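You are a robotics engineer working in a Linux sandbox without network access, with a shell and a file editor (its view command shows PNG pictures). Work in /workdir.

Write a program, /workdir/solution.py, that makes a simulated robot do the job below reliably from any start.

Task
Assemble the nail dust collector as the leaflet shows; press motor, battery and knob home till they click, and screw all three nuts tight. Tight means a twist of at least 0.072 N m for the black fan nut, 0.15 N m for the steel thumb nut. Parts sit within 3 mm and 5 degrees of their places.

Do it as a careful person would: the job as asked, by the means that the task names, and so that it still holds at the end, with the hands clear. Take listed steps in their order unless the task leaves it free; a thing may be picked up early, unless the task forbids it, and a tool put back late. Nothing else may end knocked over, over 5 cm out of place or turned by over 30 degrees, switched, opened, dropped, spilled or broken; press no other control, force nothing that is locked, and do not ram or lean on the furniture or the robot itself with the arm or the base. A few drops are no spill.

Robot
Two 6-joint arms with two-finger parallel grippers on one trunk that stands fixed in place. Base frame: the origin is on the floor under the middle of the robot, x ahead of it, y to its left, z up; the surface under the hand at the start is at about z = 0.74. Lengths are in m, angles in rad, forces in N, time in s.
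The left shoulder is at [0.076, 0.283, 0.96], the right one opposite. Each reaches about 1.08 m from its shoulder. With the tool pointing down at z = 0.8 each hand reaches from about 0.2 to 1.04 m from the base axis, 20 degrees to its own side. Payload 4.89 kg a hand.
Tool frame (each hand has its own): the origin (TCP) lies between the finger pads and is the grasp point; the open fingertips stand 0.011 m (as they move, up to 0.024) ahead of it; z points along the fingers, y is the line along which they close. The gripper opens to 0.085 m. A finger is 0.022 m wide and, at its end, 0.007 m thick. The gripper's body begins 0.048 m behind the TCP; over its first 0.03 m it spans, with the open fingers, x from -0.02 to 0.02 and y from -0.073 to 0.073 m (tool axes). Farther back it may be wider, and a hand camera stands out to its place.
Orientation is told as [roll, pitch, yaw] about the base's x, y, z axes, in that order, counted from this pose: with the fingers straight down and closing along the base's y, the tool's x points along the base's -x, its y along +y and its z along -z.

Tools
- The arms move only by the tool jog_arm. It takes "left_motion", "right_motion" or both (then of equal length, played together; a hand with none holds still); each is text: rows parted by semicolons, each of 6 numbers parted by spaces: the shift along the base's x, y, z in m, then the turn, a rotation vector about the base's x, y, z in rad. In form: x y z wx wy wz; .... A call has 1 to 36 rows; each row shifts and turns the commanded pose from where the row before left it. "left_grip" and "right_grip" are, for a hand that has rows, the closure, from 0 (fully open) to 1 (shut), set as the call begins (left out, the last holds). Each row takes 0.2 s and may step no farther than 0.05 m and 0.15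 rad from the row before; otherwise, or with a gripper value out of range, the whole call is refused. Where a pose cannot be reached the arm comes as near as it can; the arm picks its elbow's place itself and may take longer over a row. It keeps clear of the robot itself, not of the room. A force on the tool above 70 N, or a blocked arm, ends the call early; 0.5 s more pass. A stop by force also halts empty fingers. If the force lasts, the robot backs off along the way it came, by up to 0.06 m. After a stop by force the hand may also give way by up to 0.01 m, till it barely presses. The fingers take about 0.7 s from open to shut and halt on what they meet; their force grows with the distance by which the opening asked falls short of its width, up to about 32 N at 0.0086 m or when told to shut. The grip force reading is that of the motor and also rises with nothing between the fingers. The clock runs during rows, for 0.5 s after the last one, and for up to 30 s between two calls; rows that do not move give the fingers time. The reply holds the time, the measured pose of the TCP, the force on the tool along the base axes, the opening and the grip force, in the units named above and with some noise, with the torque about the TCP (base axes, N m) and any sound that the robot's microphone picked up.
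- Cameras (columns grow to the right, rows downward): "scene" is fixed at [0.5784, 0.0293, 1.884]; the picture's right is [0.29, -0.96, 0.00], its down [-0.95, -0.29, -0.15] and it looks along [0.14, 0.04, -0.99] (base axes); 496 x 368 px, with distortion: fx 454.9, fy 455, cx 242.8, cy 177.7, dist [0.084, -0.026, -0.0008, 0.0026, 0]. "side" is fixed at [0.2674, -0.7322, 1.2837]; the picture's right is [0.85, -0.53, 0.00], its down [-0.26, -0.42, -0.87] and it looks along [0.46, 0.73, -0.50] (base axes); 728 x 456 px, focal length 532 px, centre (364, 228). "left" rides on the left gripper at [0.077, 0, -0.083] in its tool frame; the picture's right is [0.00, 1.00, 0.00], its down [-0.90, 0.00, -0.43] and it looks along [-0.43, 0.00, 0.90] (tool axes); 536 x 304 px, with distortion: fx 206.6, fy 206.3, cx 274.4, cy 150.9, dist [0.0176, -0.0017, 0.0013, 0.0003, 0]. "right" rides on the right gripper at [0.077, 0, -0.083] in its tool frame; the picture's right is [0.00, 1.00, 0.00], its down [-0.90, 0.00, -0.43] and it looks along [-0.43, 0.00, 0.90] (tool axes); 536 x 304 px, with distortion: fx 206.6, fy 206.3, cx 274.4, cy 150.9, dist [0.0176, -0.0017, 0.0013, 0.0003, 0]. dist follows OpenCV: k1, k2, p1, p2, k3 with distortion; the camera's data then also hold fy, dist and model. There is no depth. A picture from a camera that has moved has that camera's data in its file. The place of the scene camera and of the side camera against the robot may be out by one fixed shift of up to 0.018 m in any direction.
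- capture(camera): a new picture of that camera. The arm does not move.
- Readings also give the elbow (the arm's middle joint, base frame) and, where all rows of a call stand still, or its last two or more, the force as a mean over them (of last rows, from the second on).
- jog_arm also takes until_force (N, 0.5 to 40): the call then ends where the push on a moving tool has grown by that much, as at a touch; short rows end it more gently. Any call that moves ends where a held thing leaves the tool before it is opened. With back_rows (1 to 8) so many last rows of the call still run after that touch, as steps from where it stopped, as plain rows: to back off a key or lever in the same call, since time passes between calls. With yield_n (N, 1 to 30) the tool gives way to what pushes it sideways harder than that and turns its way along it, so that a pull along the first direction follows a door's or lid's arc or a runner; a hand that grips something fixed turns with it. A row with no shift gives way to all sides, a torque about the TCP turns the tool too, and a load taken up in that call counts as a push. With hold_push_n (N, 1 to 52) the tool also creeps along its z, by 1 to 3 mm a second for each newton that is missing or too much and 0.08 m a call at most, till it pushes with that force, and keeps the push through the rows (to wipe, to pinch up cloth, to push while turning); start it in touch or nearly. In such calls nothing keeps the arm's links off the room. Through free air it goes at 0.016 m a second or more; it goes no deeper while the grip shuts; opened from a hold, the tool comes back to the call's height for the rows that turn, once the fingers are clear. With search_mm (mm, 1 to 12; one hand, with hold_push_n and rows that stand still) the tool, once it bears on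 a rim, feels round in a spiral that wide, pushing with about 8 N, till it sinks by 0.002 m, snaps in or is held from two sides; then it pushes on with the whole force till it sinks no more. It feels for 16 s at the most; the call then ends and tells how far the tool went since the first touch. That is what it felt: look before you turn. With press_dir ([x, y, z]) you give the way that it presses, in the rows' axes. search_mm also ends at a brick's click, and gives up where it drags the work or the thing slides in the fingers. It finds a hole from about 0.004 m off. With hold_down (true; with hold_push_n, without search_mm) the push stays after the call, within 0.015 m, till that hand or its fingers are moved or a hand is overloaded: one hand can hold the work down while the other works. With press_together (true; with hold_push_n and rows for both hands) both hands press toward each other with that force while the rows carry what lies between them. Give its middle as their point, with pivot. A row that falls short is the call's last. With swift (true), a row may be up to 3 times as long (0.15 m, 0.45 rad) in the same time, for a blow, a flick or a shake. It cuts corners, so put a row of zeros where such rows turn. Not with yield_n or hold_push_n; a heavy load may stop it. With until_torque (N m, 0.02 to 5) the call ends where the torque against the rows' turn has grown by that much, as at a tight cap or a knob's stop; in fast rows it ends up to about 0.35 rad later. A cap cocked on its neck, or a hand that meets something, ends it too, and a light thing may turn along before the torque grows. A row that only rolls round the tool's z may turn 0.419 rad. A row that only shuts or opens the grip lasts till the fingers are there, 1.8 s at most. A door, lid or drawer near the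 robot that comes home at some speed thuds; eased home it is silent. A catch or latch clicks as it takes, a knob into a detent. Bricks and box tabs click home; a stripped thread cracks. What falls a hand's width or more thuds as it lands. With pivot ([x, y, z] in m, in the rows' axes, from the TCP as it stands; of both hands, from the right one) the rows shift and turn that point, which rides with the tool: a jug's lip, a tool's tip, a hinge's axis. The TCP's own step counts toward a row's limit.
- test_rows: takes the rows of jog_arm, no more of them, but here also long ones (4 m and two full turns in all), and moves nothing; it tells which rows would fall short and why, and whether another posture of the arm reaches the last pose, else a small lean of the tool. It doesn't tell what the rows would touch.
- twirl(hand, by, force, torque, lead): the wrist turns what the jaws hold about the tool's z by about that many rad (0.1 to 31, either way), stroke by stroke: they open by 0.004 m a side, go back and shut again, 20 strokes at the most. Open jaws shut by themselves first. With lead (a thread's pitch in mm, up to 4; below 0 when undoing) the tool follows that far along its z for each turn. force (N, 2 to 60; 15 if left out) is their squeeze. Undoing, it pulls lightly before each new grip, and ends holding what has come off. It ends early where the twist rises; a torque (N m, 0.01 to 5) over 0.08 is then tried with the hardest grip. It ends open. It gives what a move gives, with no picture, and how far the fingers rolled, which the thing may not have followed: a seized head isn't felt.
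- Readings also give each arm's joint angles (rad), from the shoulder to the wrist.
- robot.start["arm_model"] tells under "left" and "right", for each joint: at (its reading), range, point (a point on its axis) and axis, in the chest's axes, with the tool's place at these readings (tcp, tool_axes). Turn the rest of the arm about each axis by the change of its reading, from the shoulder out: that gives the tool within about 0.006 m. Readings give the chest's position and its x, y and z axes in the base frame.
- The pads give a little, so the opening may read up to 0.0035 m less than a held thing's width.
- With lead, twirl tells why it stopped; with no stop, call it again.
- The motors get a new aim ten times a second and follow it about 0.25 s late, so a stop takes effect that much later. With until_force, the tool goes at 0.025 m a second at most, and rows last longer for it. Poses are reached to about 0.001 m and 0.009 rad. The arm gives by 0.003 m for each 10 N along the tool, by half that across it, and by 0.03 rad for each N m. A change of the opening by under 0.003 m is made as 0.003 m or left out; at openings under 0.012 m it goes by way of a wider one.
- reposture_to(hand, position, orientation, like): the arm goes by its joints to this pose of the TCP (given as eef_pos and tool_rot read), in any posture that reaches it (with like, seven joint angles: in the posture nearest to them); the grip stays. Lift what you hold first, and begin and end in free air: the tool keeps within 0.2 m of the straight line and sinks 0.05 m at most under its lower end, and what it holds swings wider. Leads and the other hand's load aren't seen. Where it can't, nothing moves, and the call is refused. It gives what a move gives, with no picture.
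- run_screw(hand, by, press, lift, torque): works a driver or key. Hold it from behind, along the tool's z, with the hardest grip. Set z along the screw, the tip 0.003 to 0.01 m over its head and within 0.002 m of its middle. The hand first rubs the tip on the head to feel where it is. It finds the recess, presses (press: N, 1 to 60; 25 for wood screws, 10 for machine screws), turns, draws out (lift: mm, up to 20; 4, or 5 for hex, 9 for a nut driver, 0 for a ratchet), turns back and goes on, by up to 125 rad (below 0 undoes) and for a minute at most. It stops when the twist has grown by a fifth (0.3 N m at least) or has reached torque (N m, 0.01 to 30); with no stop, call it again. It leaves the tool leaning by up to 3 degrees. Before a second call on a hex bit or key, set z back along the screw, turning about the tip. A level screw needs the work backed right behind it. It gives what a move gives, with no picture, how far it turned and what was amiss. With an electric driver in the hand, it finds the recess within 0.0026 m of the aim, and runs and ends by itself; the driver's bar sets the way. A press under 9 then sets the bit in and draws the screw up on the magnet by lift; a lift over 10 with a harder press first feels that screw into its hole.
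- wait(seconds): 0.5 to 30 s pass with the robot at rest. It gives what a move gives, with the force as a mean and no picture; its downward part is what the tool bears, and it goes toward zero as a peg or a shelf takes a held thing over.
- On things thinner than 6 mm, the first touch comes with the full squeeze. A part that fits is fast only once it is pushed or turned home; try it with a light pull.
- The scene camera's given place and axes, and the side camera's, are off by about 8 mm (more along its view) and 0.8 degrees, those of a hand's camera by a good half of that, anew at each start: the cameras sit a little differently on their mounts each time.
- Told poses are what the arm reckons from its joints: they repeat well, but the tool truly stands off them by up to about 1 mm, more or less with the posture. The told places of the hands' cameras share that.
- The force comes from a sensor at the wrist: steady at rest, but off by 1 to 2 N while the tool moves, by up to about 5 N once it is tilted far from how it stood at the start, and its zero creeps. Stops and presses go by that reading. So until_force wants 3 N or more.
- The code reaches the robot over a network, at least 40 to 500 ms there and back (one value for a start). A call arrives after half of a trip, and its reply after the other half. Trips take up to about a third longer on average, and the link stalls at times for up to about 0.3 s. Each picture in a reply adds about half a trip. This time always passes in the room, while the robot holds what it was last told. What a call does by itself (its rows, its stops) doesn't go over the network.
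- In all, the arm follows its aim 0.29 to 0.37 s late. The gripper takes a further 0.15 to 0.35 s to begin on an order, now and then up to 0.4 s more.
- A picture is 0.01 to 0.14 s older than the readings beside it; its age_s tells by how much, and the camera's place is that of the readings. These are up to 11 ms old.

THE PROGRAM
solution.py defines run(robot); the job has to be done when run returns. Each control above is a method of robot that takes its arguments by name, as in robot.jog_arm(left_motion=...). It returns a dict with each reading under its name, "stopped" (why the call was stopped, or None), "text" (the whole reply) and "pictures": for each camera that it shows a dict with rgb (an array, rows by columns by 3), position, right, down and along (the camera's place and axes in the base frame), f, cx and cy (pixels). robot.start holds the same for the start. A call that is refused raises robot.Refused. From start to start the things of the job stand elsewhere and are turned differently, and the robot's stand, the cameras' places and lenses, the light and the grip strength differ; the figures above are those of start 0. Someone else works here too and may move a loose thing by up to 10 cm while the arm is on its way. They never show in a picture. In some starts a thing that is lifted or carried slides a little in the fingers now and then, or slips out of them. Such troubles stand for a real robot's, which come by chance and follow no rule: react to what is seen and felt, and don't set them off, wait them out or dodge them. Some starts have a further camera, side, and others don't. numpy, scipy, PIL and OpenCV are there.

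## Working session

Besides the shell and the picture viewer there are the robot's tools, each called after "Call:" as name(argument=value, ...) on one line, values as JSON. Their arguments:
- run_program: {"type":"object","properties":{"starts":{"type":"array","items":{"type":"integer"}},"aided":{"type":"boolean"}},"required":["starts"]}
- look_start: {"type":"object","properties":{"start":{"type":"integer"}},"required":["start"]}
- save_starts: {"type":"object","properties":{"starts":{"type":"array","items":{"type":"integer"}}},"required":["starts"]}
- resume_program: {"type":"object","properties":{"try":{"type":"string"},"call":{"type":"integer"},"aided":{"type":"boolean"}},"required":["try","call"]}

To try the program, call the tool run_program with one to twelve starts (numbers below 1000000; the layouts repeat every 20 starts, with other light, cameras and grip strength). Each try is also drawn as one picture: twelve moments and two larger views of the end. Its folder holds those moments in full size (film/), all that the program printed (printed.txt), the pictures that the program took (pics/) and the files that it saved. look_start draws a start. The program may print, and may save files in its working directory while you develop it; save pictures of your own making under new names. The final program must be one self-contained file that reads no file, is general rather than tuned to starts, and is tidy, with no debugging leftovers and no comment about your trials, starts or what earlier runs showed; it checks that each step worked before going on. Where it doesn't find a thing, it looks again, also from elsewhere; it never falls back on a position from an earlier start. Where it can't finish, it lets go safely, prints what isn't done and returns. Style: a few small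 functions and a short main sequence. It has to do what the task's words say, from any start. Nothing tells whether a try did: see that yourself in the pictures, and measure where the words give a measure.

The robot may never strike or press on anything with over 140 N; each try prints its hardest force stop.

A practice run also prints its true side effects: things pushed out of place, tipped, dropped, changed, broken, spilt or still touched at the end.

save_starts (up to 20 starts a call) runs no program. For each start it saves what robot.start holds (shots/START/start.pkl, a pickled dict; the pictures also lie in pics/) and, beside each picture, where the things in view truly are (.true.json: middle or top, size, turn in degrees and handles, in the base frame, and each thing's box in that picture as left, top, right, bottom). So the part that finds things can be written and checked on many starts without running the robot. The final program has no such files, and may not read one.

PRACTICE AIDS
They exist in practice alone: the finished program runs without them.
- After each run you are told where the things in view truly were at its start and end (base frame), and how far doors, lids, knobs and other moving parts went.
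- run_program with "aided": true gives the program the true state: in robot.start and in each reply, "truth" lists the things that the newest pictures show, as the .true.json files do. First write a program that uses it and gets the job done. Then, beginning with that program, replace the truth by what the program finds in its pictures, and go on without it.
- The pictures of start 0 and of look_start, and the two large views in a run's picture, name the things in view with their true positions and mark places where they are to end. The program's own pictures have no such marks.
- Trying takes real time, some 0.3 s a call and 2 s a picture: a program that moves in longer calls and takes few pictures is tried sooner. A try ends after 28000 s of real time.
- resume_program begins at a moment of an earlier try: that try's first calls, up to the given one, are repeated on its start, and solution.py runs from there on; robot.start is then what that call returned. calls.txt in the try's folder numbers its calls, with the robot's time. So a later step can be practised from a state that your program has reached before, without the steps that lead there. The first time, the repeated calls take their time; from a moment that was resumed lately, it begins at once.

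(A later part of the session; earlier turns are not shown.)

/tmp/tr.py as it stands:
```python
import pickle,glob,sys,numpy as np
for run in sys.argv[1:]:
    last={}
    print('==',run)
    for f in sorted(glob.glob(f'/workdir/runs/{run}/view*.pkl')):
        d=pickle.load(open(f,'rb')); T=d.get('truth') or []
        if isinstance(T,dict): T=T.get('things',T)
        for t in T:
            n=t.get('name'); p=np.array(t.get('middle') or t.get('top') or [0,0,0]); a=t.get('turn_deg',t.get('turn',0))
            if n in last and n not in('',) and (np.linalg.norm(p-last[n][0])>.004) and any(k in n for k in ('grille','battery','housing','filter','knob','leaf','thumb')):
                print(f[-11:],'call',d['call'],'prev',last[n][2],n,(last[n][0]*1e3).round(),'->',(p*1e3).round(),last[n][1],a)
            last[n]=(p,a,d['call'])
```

View /workdir/runs/028_start101/film.png

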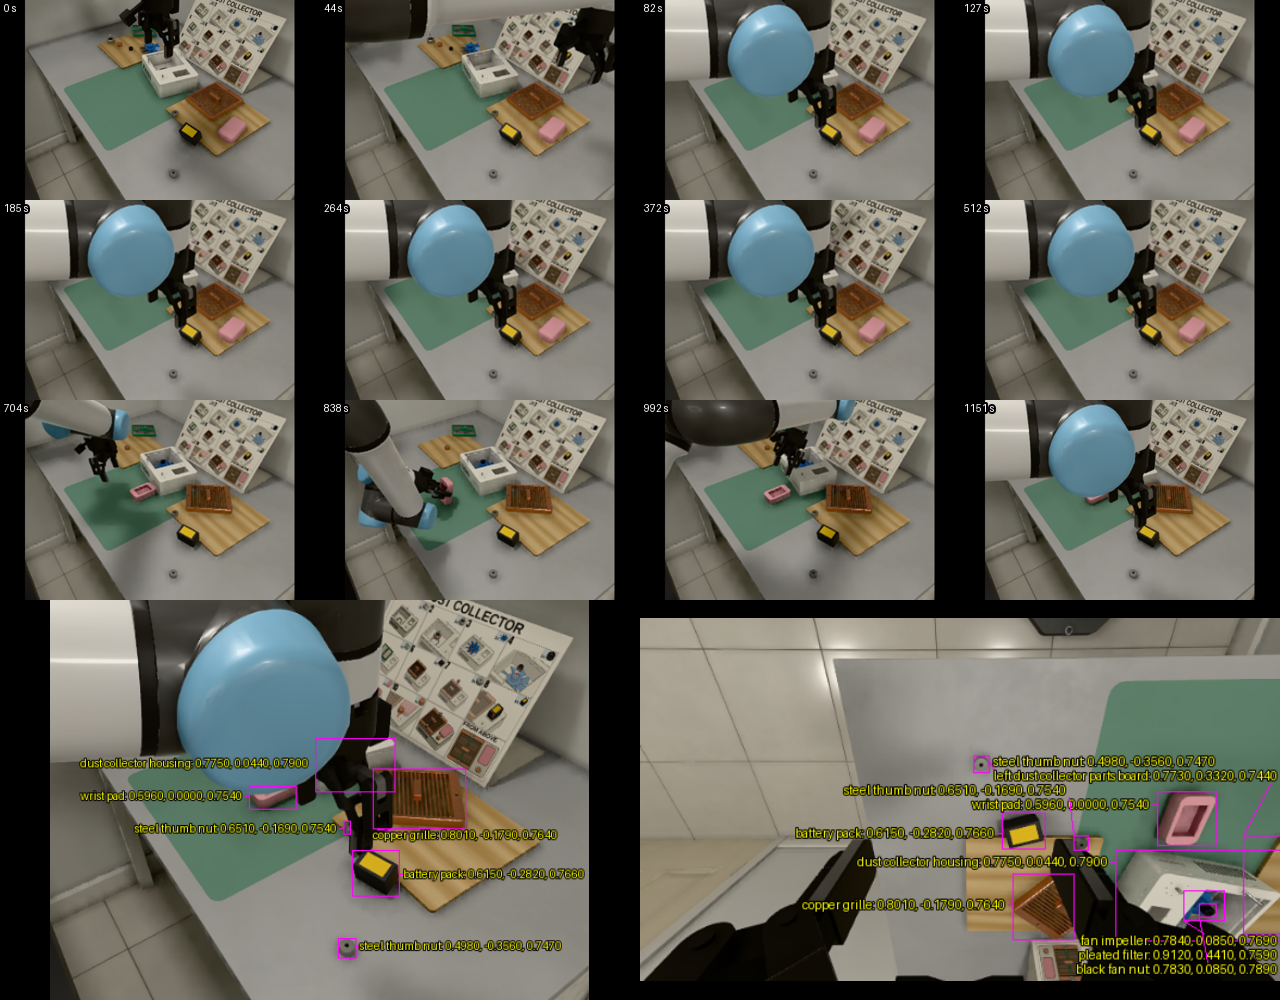

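```bash
cd /workdir; sed -i "s/t.get('middle') or t.get('top')/t.get('centre')/; s/t.get('turn_deg',t.get('turn',0))/t.get('yaw')/" /tmp/tr.py; ./py /tmp/tr.py 028_start101 028_start104 028_start97;  W=200 ./stp 028_start101 3 | head -40;
```

```text
== 028_start101
view000.pkl call 4 prev 4 steel thumb nut [ 651. -169.  754.] -> [ 498. -356.  747.] -78.0 173.0
view001.pkl call 6 prev 4 steel thumb nut [ 498. -356.  747.] -> [ 651. -169.  754.] 173.0 -78.0
view001.pkl call 6 prev 6 steel thumb nut [ 651. -169.  754.] -> [ 498. -356.  747.] -78.0 173.0
view002.pkl call 8 prev 6 steel thumb nut [ 498. -356.  747.] -> [ 651. -169.  754.] 173.0 -78.0
view002.pkl call 8 prev 8 steel thumb nut [ 651. -169.  754.] -> [ 498. -356.  747.] -78.0 173.0
view003.pkl call 10 prev 8 steel thumb nut [ 498. -356.  747.] -> [ 651. -169.  754.] 173.0 -78.0
view003.pkl call 10 prev 10 steel thumb nut [ 651. -169.  754.] -> [ 498. -356.  747.] -78.0 173.0
view004.pkl call 12 prev 10 steel thumb nut [ 498. -356.  747.] -> [ 651. -169.  754.] 173.0 -78.0
view004.pkl call 12 prev 12 steel thumb nut [ 651. -169.  754.] -> [ 498. -356.  747.] -78.0 173.0
view005.pkl call 14 prev 12 steel thumb nut [ 498. -356.  747.] -> [ 651. -169.  754.] 173.0 -78.0
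view005.pkl call 14 prev 14 steel thumb nut [ 651. -169.  754.] -> [ 498. -356.  747.] -78.0 173.0
view006.pkl call 16 prev 14 steel thumb nut [ 498. -356.  747.] -> [ 651. -169.  754.] 173.0 -78.0
view006.pkl call 16 prev 16 steel thumb nut [ 651. -169.  754.] -> [ 498. -356.  747.] -78.0 173.0
view007.pkl call 18 prev 16 steel thumb nut [ 498. -356.  747.] -> [ 651. -169.  754.] 173.0 -78.0
view007.pkl call 18 prev 18 steel thumb nut [ 651. -169.  754.] -> [ 498. -356.  747.] -78.0 173.0
view008.pkl call 21 prev 18 steel thumb nut [ 498. -356.  747.] -> [ 651. -169.  754.] 173.0 -78.0
view008.pkl call 21 prev 21 steel thumb nut [ 651. -169.  754.] -> [ 498. -356.  747.] -78.0 173.0
view009.pkl call 24 prev 21 steel thumb nut [ 498. -356.  747.] -> [ 651. -169.  754.] 173.0 -78.0
view009.pkl call 24 prev 24 steel thumb nut [ 651. -169.  754.] -> [ 498. -356.  747.] -78.0 173.0
view010.pkl call 26 prev 24 steel thumb nut [ 498. -356.  747.] -> [ 651. -169.  754.] 173.0 -78.0
view010.pkl call 26 prev 26 steel thumb nut [ 651. -169.  754.] -> [ 498. -356.  747.] -78.0 173.0
view011.pkl call 28 prev 26 steel thumb nut [ 498. -356.  747.] -> [ 651. -169.  754.] 173.0 -78.0
view011.pkl call 28 prev 28 steel thumb nut [ 651. -169.  754.] -> [ 498. -356.  747.] -78.0 173.0
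view012.pkl call 30 prev 28 steel thumb nut [ 498. -356.  747.] -> [ 651. -169.  754.] 173.0 -78.0
view012.pkl call 30 prev 30 steel thumb nut [ 651. -169.  754.] -> [ 498. -356.  747.] -78.0 173.0
view013.pkl call 32 prev 30 steel thumb nut [ 498. -356.  747.] -> [ 651. -169.  754.] 173.0 -78.0
view013.pkl call 32 prev 32 steel thumb nut [ 651. -169.  754.] -> [ 498. -356.  747.] -78.0 173.0
view014.pkl call 34 prev 32 steel thumb nut [ 498. -356.  747.] -> [ 651. -169.  754.] 173.0 -78.0
view014.pkl call 34 prev 34 steel thumb nut [ 651. -169.  754.] -> [ 498. -356.  747.] -78.0 173.0
view015.pkl call 37 prev 34 steel thumb nut [ 498. -356.  747.] -> [ 651. -169.  754.] 173.0 -78.0
view015.pkl call 37 prev 37 steel thumb nut [ 651. -169.  754.] -> [ 498. -356.  747.] -78.0 173.0
view016.pkl call 39 prev 37 steel thumb nut [ 498. -356.  747.] -> [ 651. -169.  754.] 173.0 -78.0
view016.pkl call 39 prev 39 steel thumb nut [ 651. -169.  754.] -> [ 498. -356.  747.] -78.0 173.0
view017.pkl call 41 prev 39 steel thumb nut [ 498. -356.  747.] -> [ 651. -169.  754.] 173.0 -78.0
view017.pkl call 41 prev 41 steel thumb nut [ 651. -169.  754.] -> [ 498. -356.  747.] -78.0 173.0
view018.pkl call 43 prev 41 steel thumb nut [ 498. -356.  747.] -> [ 651. -169.  754.] 173.0 -78.0
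view018.pkl call 43 prev 43 steel thumb nut [ 651. -169.  754.] -> [ 498. -356.  747.] -78.0 173.0
view019.pkl call 45 prev 43 steel thumb nut [ 498. -356.  747.] -> [ 651. -169.  754.] 173.0 -78.0
view019.pkl call 45 prev 45 steel thumb nut [ 651. -169.  754.] -> [ 498. -356.  747.] -78.0 173.0
view020.pkl call 48 prev 45 steel thumb nut [ 498. -356.  747.] -> [ 651. -169.  754.] 173.0 -78.0
view020.pkl call 48 prev 48 steel thumb nut [ 651. -169.  754.] -> [ 498. -356.  747.] -78.0 173.0
view021.pkl call 51 prev 48 steel thumb nut [ 498. -356.  747.] -> [ 651. -169.  754.] 173.0 -78.0
view021.pkl call 51 prev 51 steel thumb nut [ 651. -169.  754.] -> [ 498. -356.  747.] -78.0 173.0
view022.pkl call 53 prev 51 steel thumb nut [ 498. -356.  747.] -> [ 651. -169.  754.] 173.0 -78.0
view022.pkl call 53 prev 53 steel thumb nut [ 651. -169.  754.] -> [ 498. -356.  747.] -78.0 173.0
view023.pkl call 55 prev 53 steel thumb nut [ 498. -356.  747.] -> [ 651. -169.  754.] 173.0 -78.0
view023.pkl call 55 prev 55 steel thumb nut [ 651. -169.  754.] -> [ 498. -356.  747.] -78.0 173.0
view024.pkl call 57 prev 55 steel thumb nut [ 498. -356.  747.] -> [ 651. -169.  754.] 173.0 -78.0
view024.pkl call 57 prev 57 steel thumb nut [ 651. -169.  754.] -> [ 498. -356.  747.] -78.0 173.0
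view025.pkl call 59 prev 57 steel thumb nut [ 498. -356.  747.] -> [ 651. -169.  754.] 173.0 -78.0
view025.pkl call 59 prev 59 steel thumb nut [ 651. -169.  754.] -> [ 498. -356.  747.] -78.0 173.0
view026.pkl call 61 prev 59 steel thumb nut [ 498. -356.  747.] -> [ 651. -169.  754.] 173.0 -78.0
view026.pkl call 61 prev 61 steel thumb nut [ 651. -169.  754.] -> [ 498. -356.  747.] -78.0 173.0
view027.pkl call 63 prev 61 steel thumb nut [ 498. -356.  747.] -> [ 651. -169.  754.] 173.0 -78.0
view027.pkl call 63 prev 63 steel thumb nut [ 651. -169.  754.] -> [ 498. -356.  747.] -78.0 173.0
view028.pkl call 66 prev 63 steel thumb nut [ 498. -356.  747.] -> [ 651. -169.  754.] 173.0 -78.0
view028.pkl call 66 prev 66 steel thumb nut [ 651. -169.  754.] -> [ 498. -356.  747.] -78.0 173.0
view029.pkl call 70 prev 66 steel thumb nut [ 498. -356.  747.] -> [ 651. -169.  754.] 173.0 -78.0
view029.pkl call 70 prev 70 steel thumb nut [ 651. -169.  754.] -> [ 498. -356.  747.] -78.0 173.0
view030.pkl call 73 prev 70 steel thumb nut [ 498. -356.  747.] -> [ 651. -169.  754.] 173.0 -78.0
view030.pkl call 73 prev 73 steel thumb nut [ 651. -169.  754.] -> [ 498. -356.  747.] -78.0 173.0
view031.pkl call 76 prev 73 steel thumb nut [ 498. -356.  747.] -> [ 651. -169.  754.] 173.0 -78.0
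view031.pkl call 76 prev 76 steel thumb nut [ 651. -169.  754.] -> [ 498. -356.  747.] -78.0 173.0
view032.pkl call 84 prev 76 steel thumb nut [ 498. -356.  747.] -> [ 651. -169.  754.] 173.0 -78.0
view032.pkl call 84 prev 84 steel thumb nut [ 651. -169.  754.] -> [ 498. -356.  747.] -78.0 173.0
view032.pkl call 84 prev 76 speed knob [731. 382. 756.] -> [747. 332. 756.] -144.0 -130.0
view033.pkl call 93 prev 84 steel thumb nut [ 498. -356.  747.] -> [ 651. -169.  754.] 173.0 -78.0
view033.pkl call 93 prev 93 steel thumb nut [ 651. -169.  754.] -> [ 498. -356.  747.] -78.0 173.0
view034.pkl call 95 prev 93 steel thumb nut [ 498. -356.  747.] -> [ 651. -169.  754.] 173.0 -78.0
view034.pkl call 95 prev 95 steel thumb nut [ 651. -169.  754.] -> [ 498. -356.  747.] -78.0 173.0
view035.pkl call 98 prev 95 steel thumb nut [ 498. -356.  747.] -> [ 651. -169.  754.] 173.0 -78.0
view035.pkl call 98 prev 98 steel thumb nut [ 651. -169.  754.] -> [ 498. -356.  747.] -78.0 173.0
view036.pkl call 102 prev 98 steel thumb nut [ 498. -356.  747.] -> [ 651. -169.  754.] 173.0 -78.0
view036.pkl call 102 prev 102 steel thumb nut [ 651. -169.  754.] -> [ 498. -356.  747.] -78.0 173.0
view037.pkl call 105 prev 102 steel thumb nut [ 498. -356.  747.] -> [ 651. -169.  754.] 173.0 -78.0
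view037.pkl call 105 prev 105 steel thumb nut [ 651. -169.  754.] -> [ 498. -356.  747.] -78.0 173.0
view038.pkl call 108 prev 105 steel thumb nut [ 498. -356.  747.] -> [ 651. -169.  754.] 173.0 -78.0
view038.pkl call 108 prev 108 steel thumb nut [ 651. -169.  754.] -> [ 498. -356.  747.] -78.0 173.0
view039.pkl call 116 prev 108 steel thumb nut [ 498. -356.  747.] -> [ 651. -169.  754.] 173.0 -78.0
view039.pkl call 116 prev 116 steel thumb nut [ 651. -169.  754.] -> [ 498. -356.  747.] -78.0 173.0
view040.pkl call 123 prev 116 steel thumb nut [ 498. -356.  747.] -> [ 651. -169.  754.] 173.0 -78.0
view040.pkl call 123 prev 123 steel thumb nut [ 651. -169.  754.] -> [ 498. -356.  747.] -78.0 173.0
view041.pkl call 125 prev 123 steel thumb nut [ 498. -356.  747.] -> [ 651. -169.  754.] 173.0 -78.0
view041.pkl call 125 prev 125 steel thumb nut [ 651. -169.  754.] -> [ 498. -356.  747.] -78.0 173.0
view042.pkl call 128 prev 125 steel thumb nut [ 498. -356.  747.] -> [ 651. -169.  754.] 173.0 -78.0
view042.pkl call 128 prev 128 steel thumb nut [ 651. -169.  754.] -> [ 498. -356.  747.] -78.0 173.0
view043.pkl call 132 prev 128 steel thumb nut [ 498. -356.  747.] -> [ 651. -169.  754.] 173.0 -78.0
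view043.pkl call 132 prev 132 steel thumb nut [ 651. -169.  754.] -> [ 498. -356.  747.] -78.0 173.0
view044.pkl call 135 prev 132 steel thumb nut [ 498. -356.  747.] -> [ 651. -169.  754.] 173.0 -78.0
view044.pkl call 135 prev 135 steel thumb nut [ 651. -169.  754.] -> [ 498. -356.  747.] -78.0 173.0
view045.pkl call 138 prev 135 steel thumb nut [ 498. -356.  747.] -> [ 651. -169.  754.] 173.0 -78.0
view045.pkl call 138 prev 138 steel thumb nut [ 651. -169.  754.] -> [ 498. -356.  747.] -78.0 173.0
view046.pkl call 145 prev 138 steel thumb nut [ 498. -356.  747.] -> [ 651. -169.  754.] 173.0 -78.0
view046.pkl call 145 prev 145 steel thumb nut [ 651. -169.  754.] -> [ 498. -356.  747.] -78.0 173.0
view047.pkl call 147 prev 145 steel thumb nut [ 498. -356.  747.] -> [ 651. -169.  754.] 173.0 -78.0
view047.pkl call 147 prev 147 steel thumb nut [ 651. -169.  754.] -> [ 498. -356.  747.] -78.0 173.0
view048.pkl call 149 prev 147 steel thumb nut [ 498. -356.  747.] -> [ 651. -169.  754.] 173.0 -78.0
view048.pkl call 149 prev 149 steel thumb nut [ 651. -169.  754.] -> [ 498. -356.  747.] -78.0 173.0
view049.pkl call 151 prev 149 steel thumb nut [ 498. -356.  747.] -> [ 651. -169.  754.] 173.0 -78.0
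view049.pkl call 151 prev 151 steel thumb nut [ 651. -169.  754.] -> [ 498. -356.  747.] -78.0 173.0
view050.pkl call 154 prev 151 steel thumb nut [ 498. -356.  747.] -> [ 651. -169.  754.] 173.0 -78.0
view050.pkl call 154 prev 154 steel thumb nut [ 651. -169.  754.] -> [ 498. -356.  747.] -78.0 173.0
view051.pkl call 158 prev 154 steel thumb nut [ 498. -356.  747.] -> [ 651. -169.  754.] 173.0 -78.0
view051.pkl call 158 prev 158 steel thumb nut [ 651. -169.  754.] -> [ 498. -356.  747.] -78.0 173.0
view052.pkl call 165 prev 158 steel thumb nut [ 498. -356.  747.] -> [ 651. -169.  754.] 173.0 -78.0
view052.pkl call 165 prev 165 steel thumb nut [ 651. -169.  754.] -> [ 498. -356.  747.] -78.0 173.0
view053.pkl call 167 prev 165 steel thumb nut [ 498. -356.  747.] -> [ 651. -169.  754.] 173.0 -78.0
view053.pkl call 167 prev 167 steel thumb nut [ 651. -169.  754.] -> [ 498. -356.  747.] -78.0 173.0
view054.pkl call 169 prev 167 steel thumb nut [ 498. -356.  747.] -> [ 651. -169.  754.] 173.0 -78.0
view054.pkl call 169 prev 169 steel thumb nut [ 651. -169.  754.] -> [ 498. -356.  747.] -78.0 173.0
view055.pkl call 171 prev 169 steel thumb nut [ 498. -356.  747.] -> [ 651. -169.  754.] 173.0 -78.0
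view055.pkl call 171 prev 171 steel thumb nut [ 651. -169.  754.] -> [ 498. -356.  747.] -78.0 173.0
view056.pkl call 173 prev 171 steel thumb nut [ 498. -356.  747.] -> [ 651. -169.  754.] 173.0 -78.0
view056.pkl call 173 prev 173 steel thumb nut [ 651. -169.  754.] -> [ 498. -356.  747.] -78.0 173.0
view057.pkl call 176 prev 173 steel thumb nut [ 498. -356.  747.] -> [ 651. -169.  754.] 173.0 -78.0
view057.pkl call 176 prev 176 steel thumb nut [ 651. -169.  754.] -> [ 498. -356.  747.] -78.0 173.0
view058.pkl call 184 prev 176 steel thumb nut [ 498. -356.  747.] -> [ 651. -169.  754.] 173.0 -78.0
view058.pkl call 184 prev 184 steel thumb nut [ 651. -169.  754.] -> [ 498. -356.  747.] -78.0 173.0
view059.pkl call 193 prev 184 steel thumb nut [ 498. -356.  747.] -> [ 651. -169.  754.] 173.0 -78.0
view059.pkl call 193 prev 193 steel thumb nut [ 651. -169.  754.] -> [ 498. -356.  747.] -78.0 173.0
view060.pkl call 195 prev 193 steel thumb nut [ 498. -356.  747.] -> [ 651. -169.  754.] 173.0 -78.0
view060.pkl call 195 prev 195 steel thumb nut [ 651. -169.  754.] -> [ 498. -356.  747.] -78.0 173.0
view061.pkl call 197 prev 195 steel thumb nut [ 498. -356.  747.] -> [ 651. -169.  754.] 173.0 -78.0
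view061.pkl call 197 prev 197 steel thumb nut [ 651. -169.  754.] -> [ 498. -356.  747.] -78.0 173.0
view062.pkl call 199 prev 197 steel thumb nut [ 498. -356.  747.] -> [ 651. -169.  754.] 173.0 -78.0
view062.pkl call 199 prev 199 steel thumb nut [ 651. -169.  754.] -> [ 498. -356.  747.] -78.0 173.0
view063.pkl call 201 prev 199 steel thumb nut [ 498. -356.  747.] -> [ 651. -169.  754.] 173.0 -78.0
view063.pkl call 201 prev 201 steel thumb nut [ 651. -169.  754.] -> [ 498. -356.  747.] -78.0 173.0
view064.pkl call 204 prev 201 steel thumb nut [ 498. -356.  747.] -> [ 651. -169.  754.] 173.0 -78.0
view064.pkl call 204 prev 204 steel thumb nut [ 651. -169.  754.] -> [ 498. -356.  747.] -78.0 173.0
view065.pkl call 275 prev 204 steel thumb nut [ 498. -356.  747.] -> [ 651. -169.  754.] 173.0 -78.0
view065.pkl call 275 prev 275 steel thumb nut [ 651. -169.  754.] -> [ 498. -356.  747.] -78.0 173.0
view066.pkl call 277 prev 275 steel thumb nut [ 498. -356.  747.] -> [ 651. -169.  754.] 173.0 -78.0
view066.pkl call 277 prev 277 steel thumb nut [ 651. -169.  754.] -> [ 498. -356.  747.] -78.0 173.0
view067.pkl call 280 prev 277 steel thumb nut [ 498. -356.  747.] -> [ 651. -169.  754.] 173.0 -78.0
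view067.pkl call 280 prev 280 steel thumb nut [ 651. -169.  754.] -> [ 498. -356.  747.] -78.0 173.0
view068.pkl call 282 prev 280 steel thumb nut [ 498. -356.  747.] -> [ 651. -169.  754.] 173.0 -78.0
view068.pkl call 282 prev 282 steel thumb nut [ 651. -169.  754.] -> [ 498. -356.  747.] -78.0 173.0
view069.pkl call 285 prev 282 steel thumb nut [ 498. -356.  747.] -> [ 651. -169.  754.] 173.0 -78.0
view069.pkl call 285 prev 285 steel thumb nut [ 651. -169.  754.] -> [ 498. -356.  747.] -78.0 173.0
view070.pkl call 289 prev 285 steel thumb nut [ 498. -356.  747.] -> [ 651. -169.  754.] 173.0 -78.0
view070.pkl call 289 prev 289 steel thumb nut [ 651. -169.  754.] -> [ 498. -356.  747.] -78.0 173.0
view071.pkl call 292 prev 289 steel thumb nut [ 498. -356.  747.] -> [ 651. -169.  754.] 173.0 -78.0
view071.pkl call 292 prev 292 steel thumb nut [ 651. -169.  754.] -> [ 498. -356.  747.] -78.0 173.0
view072.pkl call 295 prev 292 steel thumb nut [ 498. -356.  747.] -> [ 651. -169.  754.] 173.0 -78.0
view072.pkl call 295 prev 295 steel thumb nut [ 651. -169.  754.] -> [ 498. -356.  747.] -78.0 173.0
view073.pkl call 321 prev 295 dust collector housing [770.  30. 790.] -> [775.  44. 790.] -104.0 -102.0
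view073.pkl call 321 prev 295 copper grille [ 813. -200.  764.] -> [ 801. -179.  764.] -90.0 -131.0
view073.pkl call 321 prev 295 steel thumb nut [ 498. -356.  747.] -> [ 651. -169.  754.] 173.0 -78.0
view073.pkl call 321 prev 321 steel thumb nut [ 651. -169.  754.] -> [ 498. -356.  747.] -78.0 173.0
< truncated lines 152-608 >
...] -56.0 132.0
view065.pkl call 284 prev 284 steel thumb nut [ 796. -276.  754.] -> [ 679. -413.  747.] 132.0 -56.0
view066.pkl call 287 prev 284 steel thumb nut [ 679. -413.  747.] -> [ 796. -276.  754.] -56.0 132.0
view066.pkl call 287 prev 287 steel thumb nut [ 796. -276.  754.] -> [ 679. -413.  747.] 132.0 -56.0
view067.pkl call 289 prev 287 steel thumb nut [ 679. -413.  747.] -> [ 796. -276.  754.] -56.0 132.0
view067.pkl call 289 prev 289 steel thumb nut [ 796. -276.  754.] -> [ 679. -413.  747.] 132.0 -56.0
view068.pkl call 292 prev 289 steel thumb nut [ 679. -413.  747.] -> [ 796. -276.  754.] -56.0 132.0
view068.pkl call 292 prev 292 steel thumb nut [ 796. -276.  754.] -> [ 679. -413.  747.] 132.0 -56.0
view069.pkl call 296 prev 292 steel thumb nut [ 679. -413.  747.] -> [ 796. -276.  754.] -56.0 132.0
view069.pkl call 296 prev 296 steel thumb nut [ 796. -276.  754.] -> [ 679. -413.  747.] 132.0 -56.0
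view070.pkl call 299 prev 296 steel thumb nut [ 679. -413.  747.] -> [ 796. -276.  754.] -56.0 132.0
view070.pkl call 299 prev 299 steel thumb nut [ 796. -276.  754.] -> [ 679. -413.  747.] 132.0 -56.0
view071.pkl call 302 prev 299 steel thumb nut [ 679. -413.  747.] -> [ 796. -276.  754.] -56.0 132.0
view071.pkl call 302 prev 302 steel thumb nut [ 796. -276.  754.] -> [ 679. -413.  747.] 132.0 -56.0
view072.pkl call 328 prev 302 copper grille [ 913. -200.  764.] -> [ 915. -196.  764.] -90.0 -92.0
view072.pkl call 328 prev 302 steel thumb nut [ 679. -413.  747.] -> [ 796. -276.  754.] -56.0 132.0
view072.pkl call 328 prev 328 steel thumb nut [ 796. -276.  754.] -> [ 679. -413.  747.] 132.0 -56.0
view073.pkl call 332 prev 328 steel thumb nut [ 679. -413.  747.] -> [ 796. -276.  754.] -56.0 132.0
view073.pkl call 332 prev 332 steel thumb nut [ 796. -276.  754.] -> [ 679. -413.  747.] 132.0 -56.0
view074.pkl call 335 prev 332 steel thumb nut [ 679. -413.  747.] -> [ 796. -276.  754.] -56.0 132.0
view074.pkl call 335 prev 335 steel thumb nut [ 796. -276.  754.] -> [ 679. -413.  747.] 132.0 -56.0
view075.pkl call 338 prev 335 steel thumb nut [ 679. -413.  747.] -> [ 796. -276.  754.] -56.0 132.0
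view075.pkl call 338 prev 338 steel thumb nut [ 796. -276.  754.] -> [ 679. -413.  747.] 132.0 -56.0
view076.pkl call 342 prev 338 steel thumb nut [ 679. -413.  747.] -> [ 796. -276.  754.] -56.0 132.0
view076.pkl call 342 prev 342 steel thumb nut [ 796. -276.  754.] -> [ 679. -413.  747.] 132.0 -56.0
view077.pkl call 345 prev 342 steel thumb nut [ 679. -413.  747.] -> [ 796. -276.  754.] -56.0 132.0
view077.pkl call 345 prev 345 steel thumb nut [ 796. -276.  754.] -> [ 679. -413.  747.] 132.0 -56.0
view078.pkl call 348 prev 345 steel thumb nut [ 679. -413.  747.] -> [ 796. -276.  754.] -56.0 132.0
view078.pkl call 348 prev 348 steel thumb nut [ 796. -276.  754.] -> [ 679. -413.  747.] 132.0 -56.0
view079.pkl call 362 prev 348 steel thumb nut [ 679. -413.  747.] -> [ 796. -276.  754.] -56.0 132.0
view079.pkl call 362 prev 362 steel thumb nut [ 796. -276.  754.] -> [ 679. -413.  747.] 132.0 -56.0
view080.pkl call 366 prev 362 steel thumb nut [ 679. -413.  747.] -> [ 796. -276.  754.] -56.0 132.0
view080.pkl call 366 prev 366 steel thumb nut [ 796. -276.  754.] -> [ 679. -413.  747.] 132.0 -56.0
view081.pkl call 369 prev 366 steel thumb nut [ 679. -413.  747.] -> [ 796. -276.  754.] -56.0 132.0
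view081.pkl call 369 prev 369 steel thumb nut [ 796. -276.  754.] -> [ 679. -413.  747.] 132.0 -56.0
view082.pkl call 372 prev 369 steel thumb nut [ 679. -413.  747.] -> [ 796. -276.  754.] -56.0 132.0
view082.pkl call 372 prev 372 steel thumb nut [ 796. -276.  754.] -> [ 679. -413.  747.] 132.0 -56.0
view083.pkl call 376 prev 372 steel thumb nut [ 679. -413.  747.] -> [ 796. -276.  754.] -56.0 132.0
view083.pkl call 376 prev 376 steel thumb nut [ 796. -276.  754.] -> [ 679. -413.  747.] 132.0 -56.0
view084.pkl call 379 prev 376 steel thumb nut [ 679. -413.  747.] -> [ 796. -276.  754.] -56.0 132.0
view084.pkl call 379 prev 379 steel thumb nut [ 796. -276.  754.] -> [ 679. -413.  747.] 132.0 -56.0
view085.pkl call 382 prev 379 steel thumb nut [ 679. -413.  747.] -> [ 796. -276.  754.] -56.0 132.0
view085.pkl call 382 prev 382 steel thumb nut [ 796. -276.  754.] -> [ 679. -413.  747.] 132.0 -56.0
view086.pkl call 396 prev 382 steel thumb nut [ 679. -413.  747.] -> [ 796. -276.  754.] -56.0 132.0
view086.pkl call 396 prev 396 steel thumb nut [ 796. -276.  754.] -> [ 679. -413.  747.] 132.0 -56.0
view087.pkl call 400 prev 396 steel thumb nut [ 679. -413.  747.] -> [ 796. -276.  754.] -56.0 132.0
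view087.pkl call 400 prev 400 steel thumb nut [ 796. -276.  754.] -> [ 679. -413.  747.] 132.0 -56.0
view088.pkl call 403 prev 400 steel thumb nut [ 679. -413.  747.] -> [ 796. -276.  754.] -56.0 132.0
view088.pkl call 403 prev 403 steel thumb nut [ 796. -276.  754.] -> [ 679. -413.  747.] 132.0 -56.0
view089.pkl call 406 prev 403 steel thumb nut [ 679. -413.  747.] -> [ 796. -276.  754.] -56.0 132.0
view089.pkl call 406 prev 406 steel thumb nut [ 796. -276.  754.] -> [ 679. -413.  747.] 132.0 -56.0
view090.pkl call 410 prev 406 steel thumb nut [ 679. -413.  747.] -> [ 796. -276.  754.] -56.0 132.0
view090.pkl call 410 prev 410 steel thumb nut [ 796. -276.  754.] -> [ 679. -413.  747.] 132.0 -56.0
view091.pkl call 413 prev 410 steel thumb nut [ 679. -413.  747.] -> [ 796. -276.  754.] -56.0 132.0
view091.pkl call 413 prev 413 steel thumb nut [ 796. -276.  754.] -> [ 679. -413.  747.] 132.0 -56.0
view092.pkl call 416 prev 413 steel thumb nut [ 679. -413.  747.] -> [ 796. -276.  754.] -56.0 132.0
view092.pkl call 416 prev 416 steel thumb nut [ 796. -276.  754.] -> [ 679. -413.  747.] 132.0 -56.0
view093.pkl call 430 prev 416 steel thumb nut [ 679. -413.  747.] -> [ 796. -276.  754.] -56.0 132.0
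view093.pkl call 430 prev 430 steel thumb nut [ 796. -276.  754.] -> [ 679. -413.  747.] 132.0 -56.0
view094.pkl call 434 prev 430 steel thumb nut [ 679. -413.  747.] -> [ 796. -276.  754.] -56.0 132.0
view094.pkl call 434 prev 434 steel thumb nut [ 796. -276.  754.] -> [ 679. -413.  747.] 132.0 -56.0
view095.pkl call 437 prev 434 steel thumb nut [ 679. -413.  747.] -> [ 796. -276.  754.] -56.0 132.0
view095.pkl call 437 prev 437 steel thumb nut [ 796. -276.  754.] -> [ 679. -413.  747.] 132.0 -56.0
view096.pkl call 440 prev 437 steel thumb nut [ 679. -413.  747.] -> [ 796. -276.  754.] -56.0 132.0
view096.pkl call 440 prev 440 steel thumb nut [ 796. -276.  754.] -> [ 679. -413.  747.] 132.0 -56.0
view097.pkl call 444 prev 440 steel thumb nut [ 679. -413.  747.] -> [ 796. -276.  754.] -56.0 132.0
view097.pkl call 444 prev 444 steel thumb nut [ 796. -276.  754.] -> [ 679. -413.  747.] 132.0 -56.0
view098.pkl call 447 prev 444 steel thumb nut [ 679. -413.  747.] -> [ 796. -276.  754.] -56.0 132.0
view098.pkl call 447 prev 447 steel thumb nut [ 796. -276.  754.] -> [ 679. -413.  747.] 132.0 -56.0
view099.pkl call 450 prev 447 steel thumb nut [ 679. -413.  747.] -> [ 796. -276.  754.] -56.0 132.0
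view099.pkl call 450 prev 450 steel thumb nut [ 796. -276.  754.] -> [ 679. -413.  747.] 132.0 -56.0
view100.pkl call 464 prev 450 steel thumb nut [ 679. -413.  747.] -> [ 796. -276.  754.] -56.0 132.0
view100.pkl call 464 prev 464 steel thumb nut [ 796. -276.  754.] -> [ 679. -413.  747.] 132.0 -56.0
view101.pkl call 468 prev 464 steel thumb nut [ 679. -413.  747.] -> [ 796. -276.  754.] -56.0 132.0
view101.pkl call 468 prev 468 steel thumb nut [ 796. -276.  754.] -> [ 679. -413.  747.] 132.0 -56.0
view102.pkl call 471 prev 468 steel thumb nut [ 679. -413.  747.] -> [ 796. -276.  754.] -56.0 132.0
view102.pkl call 471 prev 471 steel thumb nut [ 796. -276.  754.] -> [ 679. -413.  747.] 132.0 -56.0
view103.pkl call 474 prev 471 steel thumb nut [ 679. -413.  747.] -> [ 796. -276.  754.] -56.0 132.0
view103.pkl call 474 prev 474 steel thumb nut [ 796. -276.  754.] -> [ 679. -413.  747.] 132.0 -56.0
view104.pkl call 478 prev 474 steel thumb nut [ 679. -413.  747.] -> [ 796. -276.  754.] -56.0 132.0
view104.pkl call 478 prev 478 steel thumb nut [ 796. -276.  754.] -> [ 679. -413.  747.] 132.0 -56.0
view105.pkl call 481 prev 478 steel thumb nut [ 679. -413.  747.] -> [ 796. -276.  754.] -56.0 132.0
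view105.pkl call 481 prev 481 steel thumb nut [ 796. -276.  754.] -> [ 679. -413.  747.] 132.0 -56.0
view106.pkl call 484 prev 481 steel thumb nut [ 679. -413.  747.] -> [ 796. -276.  754.] -56.0 132.0
view106.pkl call 484 prev 484 steel thumb nut [ 796. -276.  754.] -> [ 679. -413.  747.] 132.0 -56.0
view107.pkl call 498 prev 484 steel thumb nut [ 679. -413.  747.] -> [ 796. -276.  754.] -56.0 132.0
view107.pkl call 498 prev 498 steel thumb nut [ 796. -276.  754.] -> [ 679. -413.  747.] 132.0 -56.0
view108.pkl call 502 prev 498 steel thumb nut [ 679. -413.  747.] -> [ 796. -276.  754.] -56.0 132.0
view108.pkl call 502 prev 502 steel thumb nut [ 796. -276.  754.] -> [ 679. -413.  747.] 132.0 -56.0
view109.pkl call 505 prev 502 steel thumb nut [ 679. -413.  747.] -> [ 796. -276.  754.] -56.0 132.0
view109.pkl call 505 prev 505 steel thumb nut [ 796. -276.  754.] -> [ 679. -413.  747.] 132.0 -56.0
view110.pkl call 508 prev 505 steel thumb nut [ 679. -413.  747.] -> [ 796. -276.  754.] -56.0 132.0
view110.pkl call 508 prev 508 steel thumb nut [ 796. -276.  754.] -> [ 679. -413.  747.] 132.0 -56.0
view111.pkl call 512 prev 508 steel thumb nut [ 679. -413.  747.] -> [ 796. -276.  754.] -56.0 132.0
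view111.pkl call 512 prev 512 steel thumb nut [ 796. -276.  754.] -> [ 679. -413.  747.] 132.0 -56.0
view112.pkl call 515 prev 512 steel thumb nut [ 679. -413.  747.] -> [ 796. -276.  754.] -56.0 132.0
view112.pkl call 515 prev 515 steel thumb nut [ 796. -276.  754.] -> [ 679. -413.  747.] 132.0 -56.0
view113.pkl call 518 prev 515 steel thumb nut [ 679. -413.  747.] -> [ 796. -276.  754.] -56.0 132.0
view113.pkl call 518 prev 518 steel thumb nut [ 796. -276.  754.] -> [ 679. -413.  747.] 132.0 -56.0
view114.pkl call 532 prev 518 steel thumb nut [ 679. -413.  747.] -> [ 796. -276.  754.] -56.0 132.0
view114.pkl call 532 prev 532 steel thumb nut [ 796. -276.  754.] -> [ 679. -413.  747.] 132.0 -56.0
view115.pkl call 536 prev 532 steel thumb nut [ 679. -413.  747.] -> [ 796. -276.  754.] -56.0 132.0
view115.pkl call 536 prev 536 steel thumb nut [ 796. -276.  754.] -> [ 679. -413.  747.] 132.0 -56.0
view116.pkl call 539 prev 536 steel thumb nut [ 679. -413.  747.] -> [ 796. -276.  754.] -56.0 132.0
view116.pkl call 539 prev 539 steel thumb nut [ 796. -276.  754.] -> [ 679. -413.  747.] 132.0 -56.0
view117.pkl call 542 prev 539 steel thumb nut [ 679. -413.  747.] -> [ 796. -276.  754.] -56.0 132.0
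view117.pkl call 542 prev 542 steel thumb nut [ 796. -276.  754.] -> [ 679. -413.  747.] 132.0 -56.0
view118.pkl call 546 prev 542 steel thumb nut [ 679. -413.  747.] -> [ 796. -276.  754.] -56.0 132.0
view118.pkl call 546 prev 546 steel thumb nut [ 796. -276.  754.] -> [ 679. -413.  747.] 132.0 -56.0
view119.pkl call 549 prev 546 steel thumb nut [ 679. -413.  747.] -> [ 796. -276.  754.] -56.0 132.0
view119.pkl call 549 prev 549 steel thumb nut [ 796. -276.  754.] -> [ 679. -413.  747.] 132.0 -56.0
view120.pkl call 552 prev 549 steel thumb nut [ 679. -413.  747.] -> [ 796. -276.  754.] -56.0 132.0
view120.pkl call 552 prev 552 steel thumb nut [ 796. -276.  754.] -> [ 679. -413.  747.] 132.0 -56.0
125@232 install =========== fan_nut
135@248 search -> fan_nut [758. 311.8 748. ] y-155.3 t0.0 s0.62 v44
135@248 inspect -> left fan_nut [758. 311.8 748. ] y-155.3 t0.0 s0.62 v44
135@248 best_grasp -> price 6 sq 1 wall 155 str 596 [758. 311.8 774.8] head -0.09 tilt 0.00 w20 o36 room {'board': 4.0} v44
140@256 l feel{6} [758.2 311.7 786.9] yaw -0.09 F [0.4 0.1 0.5] T [-2. 0. 1.] w 35.5 ff 0 r8 touch
140@256 TROUBLE the fan_nut can't be reached: the fingers met something
147@268 refit_housing -> True [770.6 29.4 740. ] y-104.4 t0.0 ['0.72', '0.74'] v47
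154@282 search -> fan_nut [758.2 312. 748. ] y-152.4 t0.0 s0.62 v50
154@282 inspect -> left fan_nut [758.2 312. 748. ] y-152.4 t0.0 s0.62 v50
154@282 best_grasp -> price 6 sq 1 wall 155 str 596 [758.2 312. 774.8] head 0.48 tilt 0.00 w20 o36 room {'board': 4.0} v50
160@292 l feel{6} [758.6 311.8 786.6] yaw 0.47 F [-0.3 0. 0.7] T [ 2. -7. -2.] w 36.0 ff 0 r8 touch
160@292 TROUBLE the fan_nut can't be reached: the fingers met something
167@303 refit_housing -> True [770.7 29.4 740. ] y-104.4 t0.0 ['0.73', '0.74'] v53
173@320 search -> fan_nut [758.1 312.2 748. ] y-151.6 t0.0 s0.63 v56
173@320 inspect -> left fan_nut [758.1 312.2 748. ] y-151.6 t0.0 s0.63 v56
173@320 best_grasp -> price 6 sq 1 wall 155 str 596 [758.1 312.2 774.8] head -0.81 tilt 0.00 w20 o36 room {'board': 4.0} v56
178@329 l feel{6} [758.1 312.3 774.7] yaw -0.81 F [ 0.2 -0.2 -0.9] T [5. 1. 3.] w 36.0 ff 0 
180@332 take -> w 20.0 held [ 0.1 0. -26.8] y-105.0 t0.0 v57
184@341 check_load v58 was 0.17 slid 0.28 dz 0.7 free 0.54 d [-1.5 0.7 -1.7] t5.7
184@341 refit_housing -> True [770.7 29.6 740. ] y-104.4 t0.0 ['0.58', '0.72', '0.74'] v58
187@347 l feel{5} [781.3 70.3 813.6] yaw 2.35 F [ 0.4 -0.5 0.2] T [4. 5. 1.] w 20.0 ff 24 r9 touch
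187@347 lower -> 4.3 at [ 0.4 -0.2] v58
187@347 bring_in -> goal [781.3 70.2 809.3] off [0. 0.1 4.3] v58
188@349 DROP fan_nut 0/0 over [0. 0. 0.]
188@349 TROUBLE the fan_nut was dropped fan_nut [781.1 70.4 786.7] y29.4 t0.3 s0.00
195@361 refit_housing -> True [770.5 30. 740. ] y-104.3 t0.0 ['0.71', '0.72'] v60
201@372 search -> fan_nut [780.9 70.7 788.7] y0.0 t0.0 s0.57 v63
201@372 inspect -> left fan_nut [780.9 70.7 788.7] y0.0 t0.0 s0.57 v63
201@372 best_grasp -> price 0 sq 1 wall 369 str 697 [780.9 70.7 815.5] head -0.00 tilt 0.00 w20 o36 room {} v63
206@380 l feel{6} [781.5 70.7 815. ] yaw 0.00 F [ 0.1 0.1 -0.5] T [ 1. -1. -1.] w 36.0 ff 0 
208@383 take -> w 20.0 held [ -0.2 0. -26.4] y0.0 t0.0 v64
209@385 l {'until_torque': 0.08, push 10, 'yield_n': 2} [780.7 70.2 814.9] yaw -2.35 F [-4. -1. 11.] T [ 2. 21. 2.] w 20.0 ff 24 
215@399 l {'until_torque': 0.08, push 10, 'yield_n': 2} [780.8 70.4 811.3] yaw -2.35 F [ 0. -0.5 8.4] T [3. 0. 0.] w 20.0 ff 24 
221@413 l {'until_torque': 0.08, push 10, 'yield_n': 2} [780.8 70.5 810.4] yaw -2.35 F [ 0.4 -0.9 7.8] T [12. 9. 2.] w 20.0 ff 23 
227@426 l {'until_torque': 0.08, push 10, 'yield_n': 2} [780.8 70.4 809.6] yaw -2.35 F [ 1.1 0.5 10.2] T [ 8. 12. -1.] w 19.5 ff 24 
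233@441 l {'until_torque': 0.08, push 10, 'yield_n': 2} [780. 69.8 810.6] yaw -2.34 F [-1.6 -1.6 11.1] T [-6. 0. 0.] w 19.5 ff 24 
239@454 l {'until_torque': 0.08, push 10, 'yield_n': 2} [780.4 70.4 810.5] yaw -2.35 F [-0.1 0.3 10.2] T [ 3. 9. -1.] w 19.5 ff 24 
245@468 l {'until_torque': 0.08, push 10, 'yield_n': 2} [780.7 70.5 809.5] yaw -2.35 F [-0.4 -0.5 10.7] T [15. 1. 0.] w 19.5 ff 24 
251@483 l {'until_torque': 0.08, push 10, 'yield_n': 2} [780.5 70.4 810.7] yaw -2.35 F [-0.8 0. 10.7] T [-8. -7. -1.] w 19.5 ff 24 
257@496 l {'until_torque': 0.08, push 10, 'yield_n': 2} [780.9 70. 811.3] yaw -0.27 F [-0.6 1. -0.1] T [ 1. -7. -6.] w 19.5 ff 23 r9 torque
```

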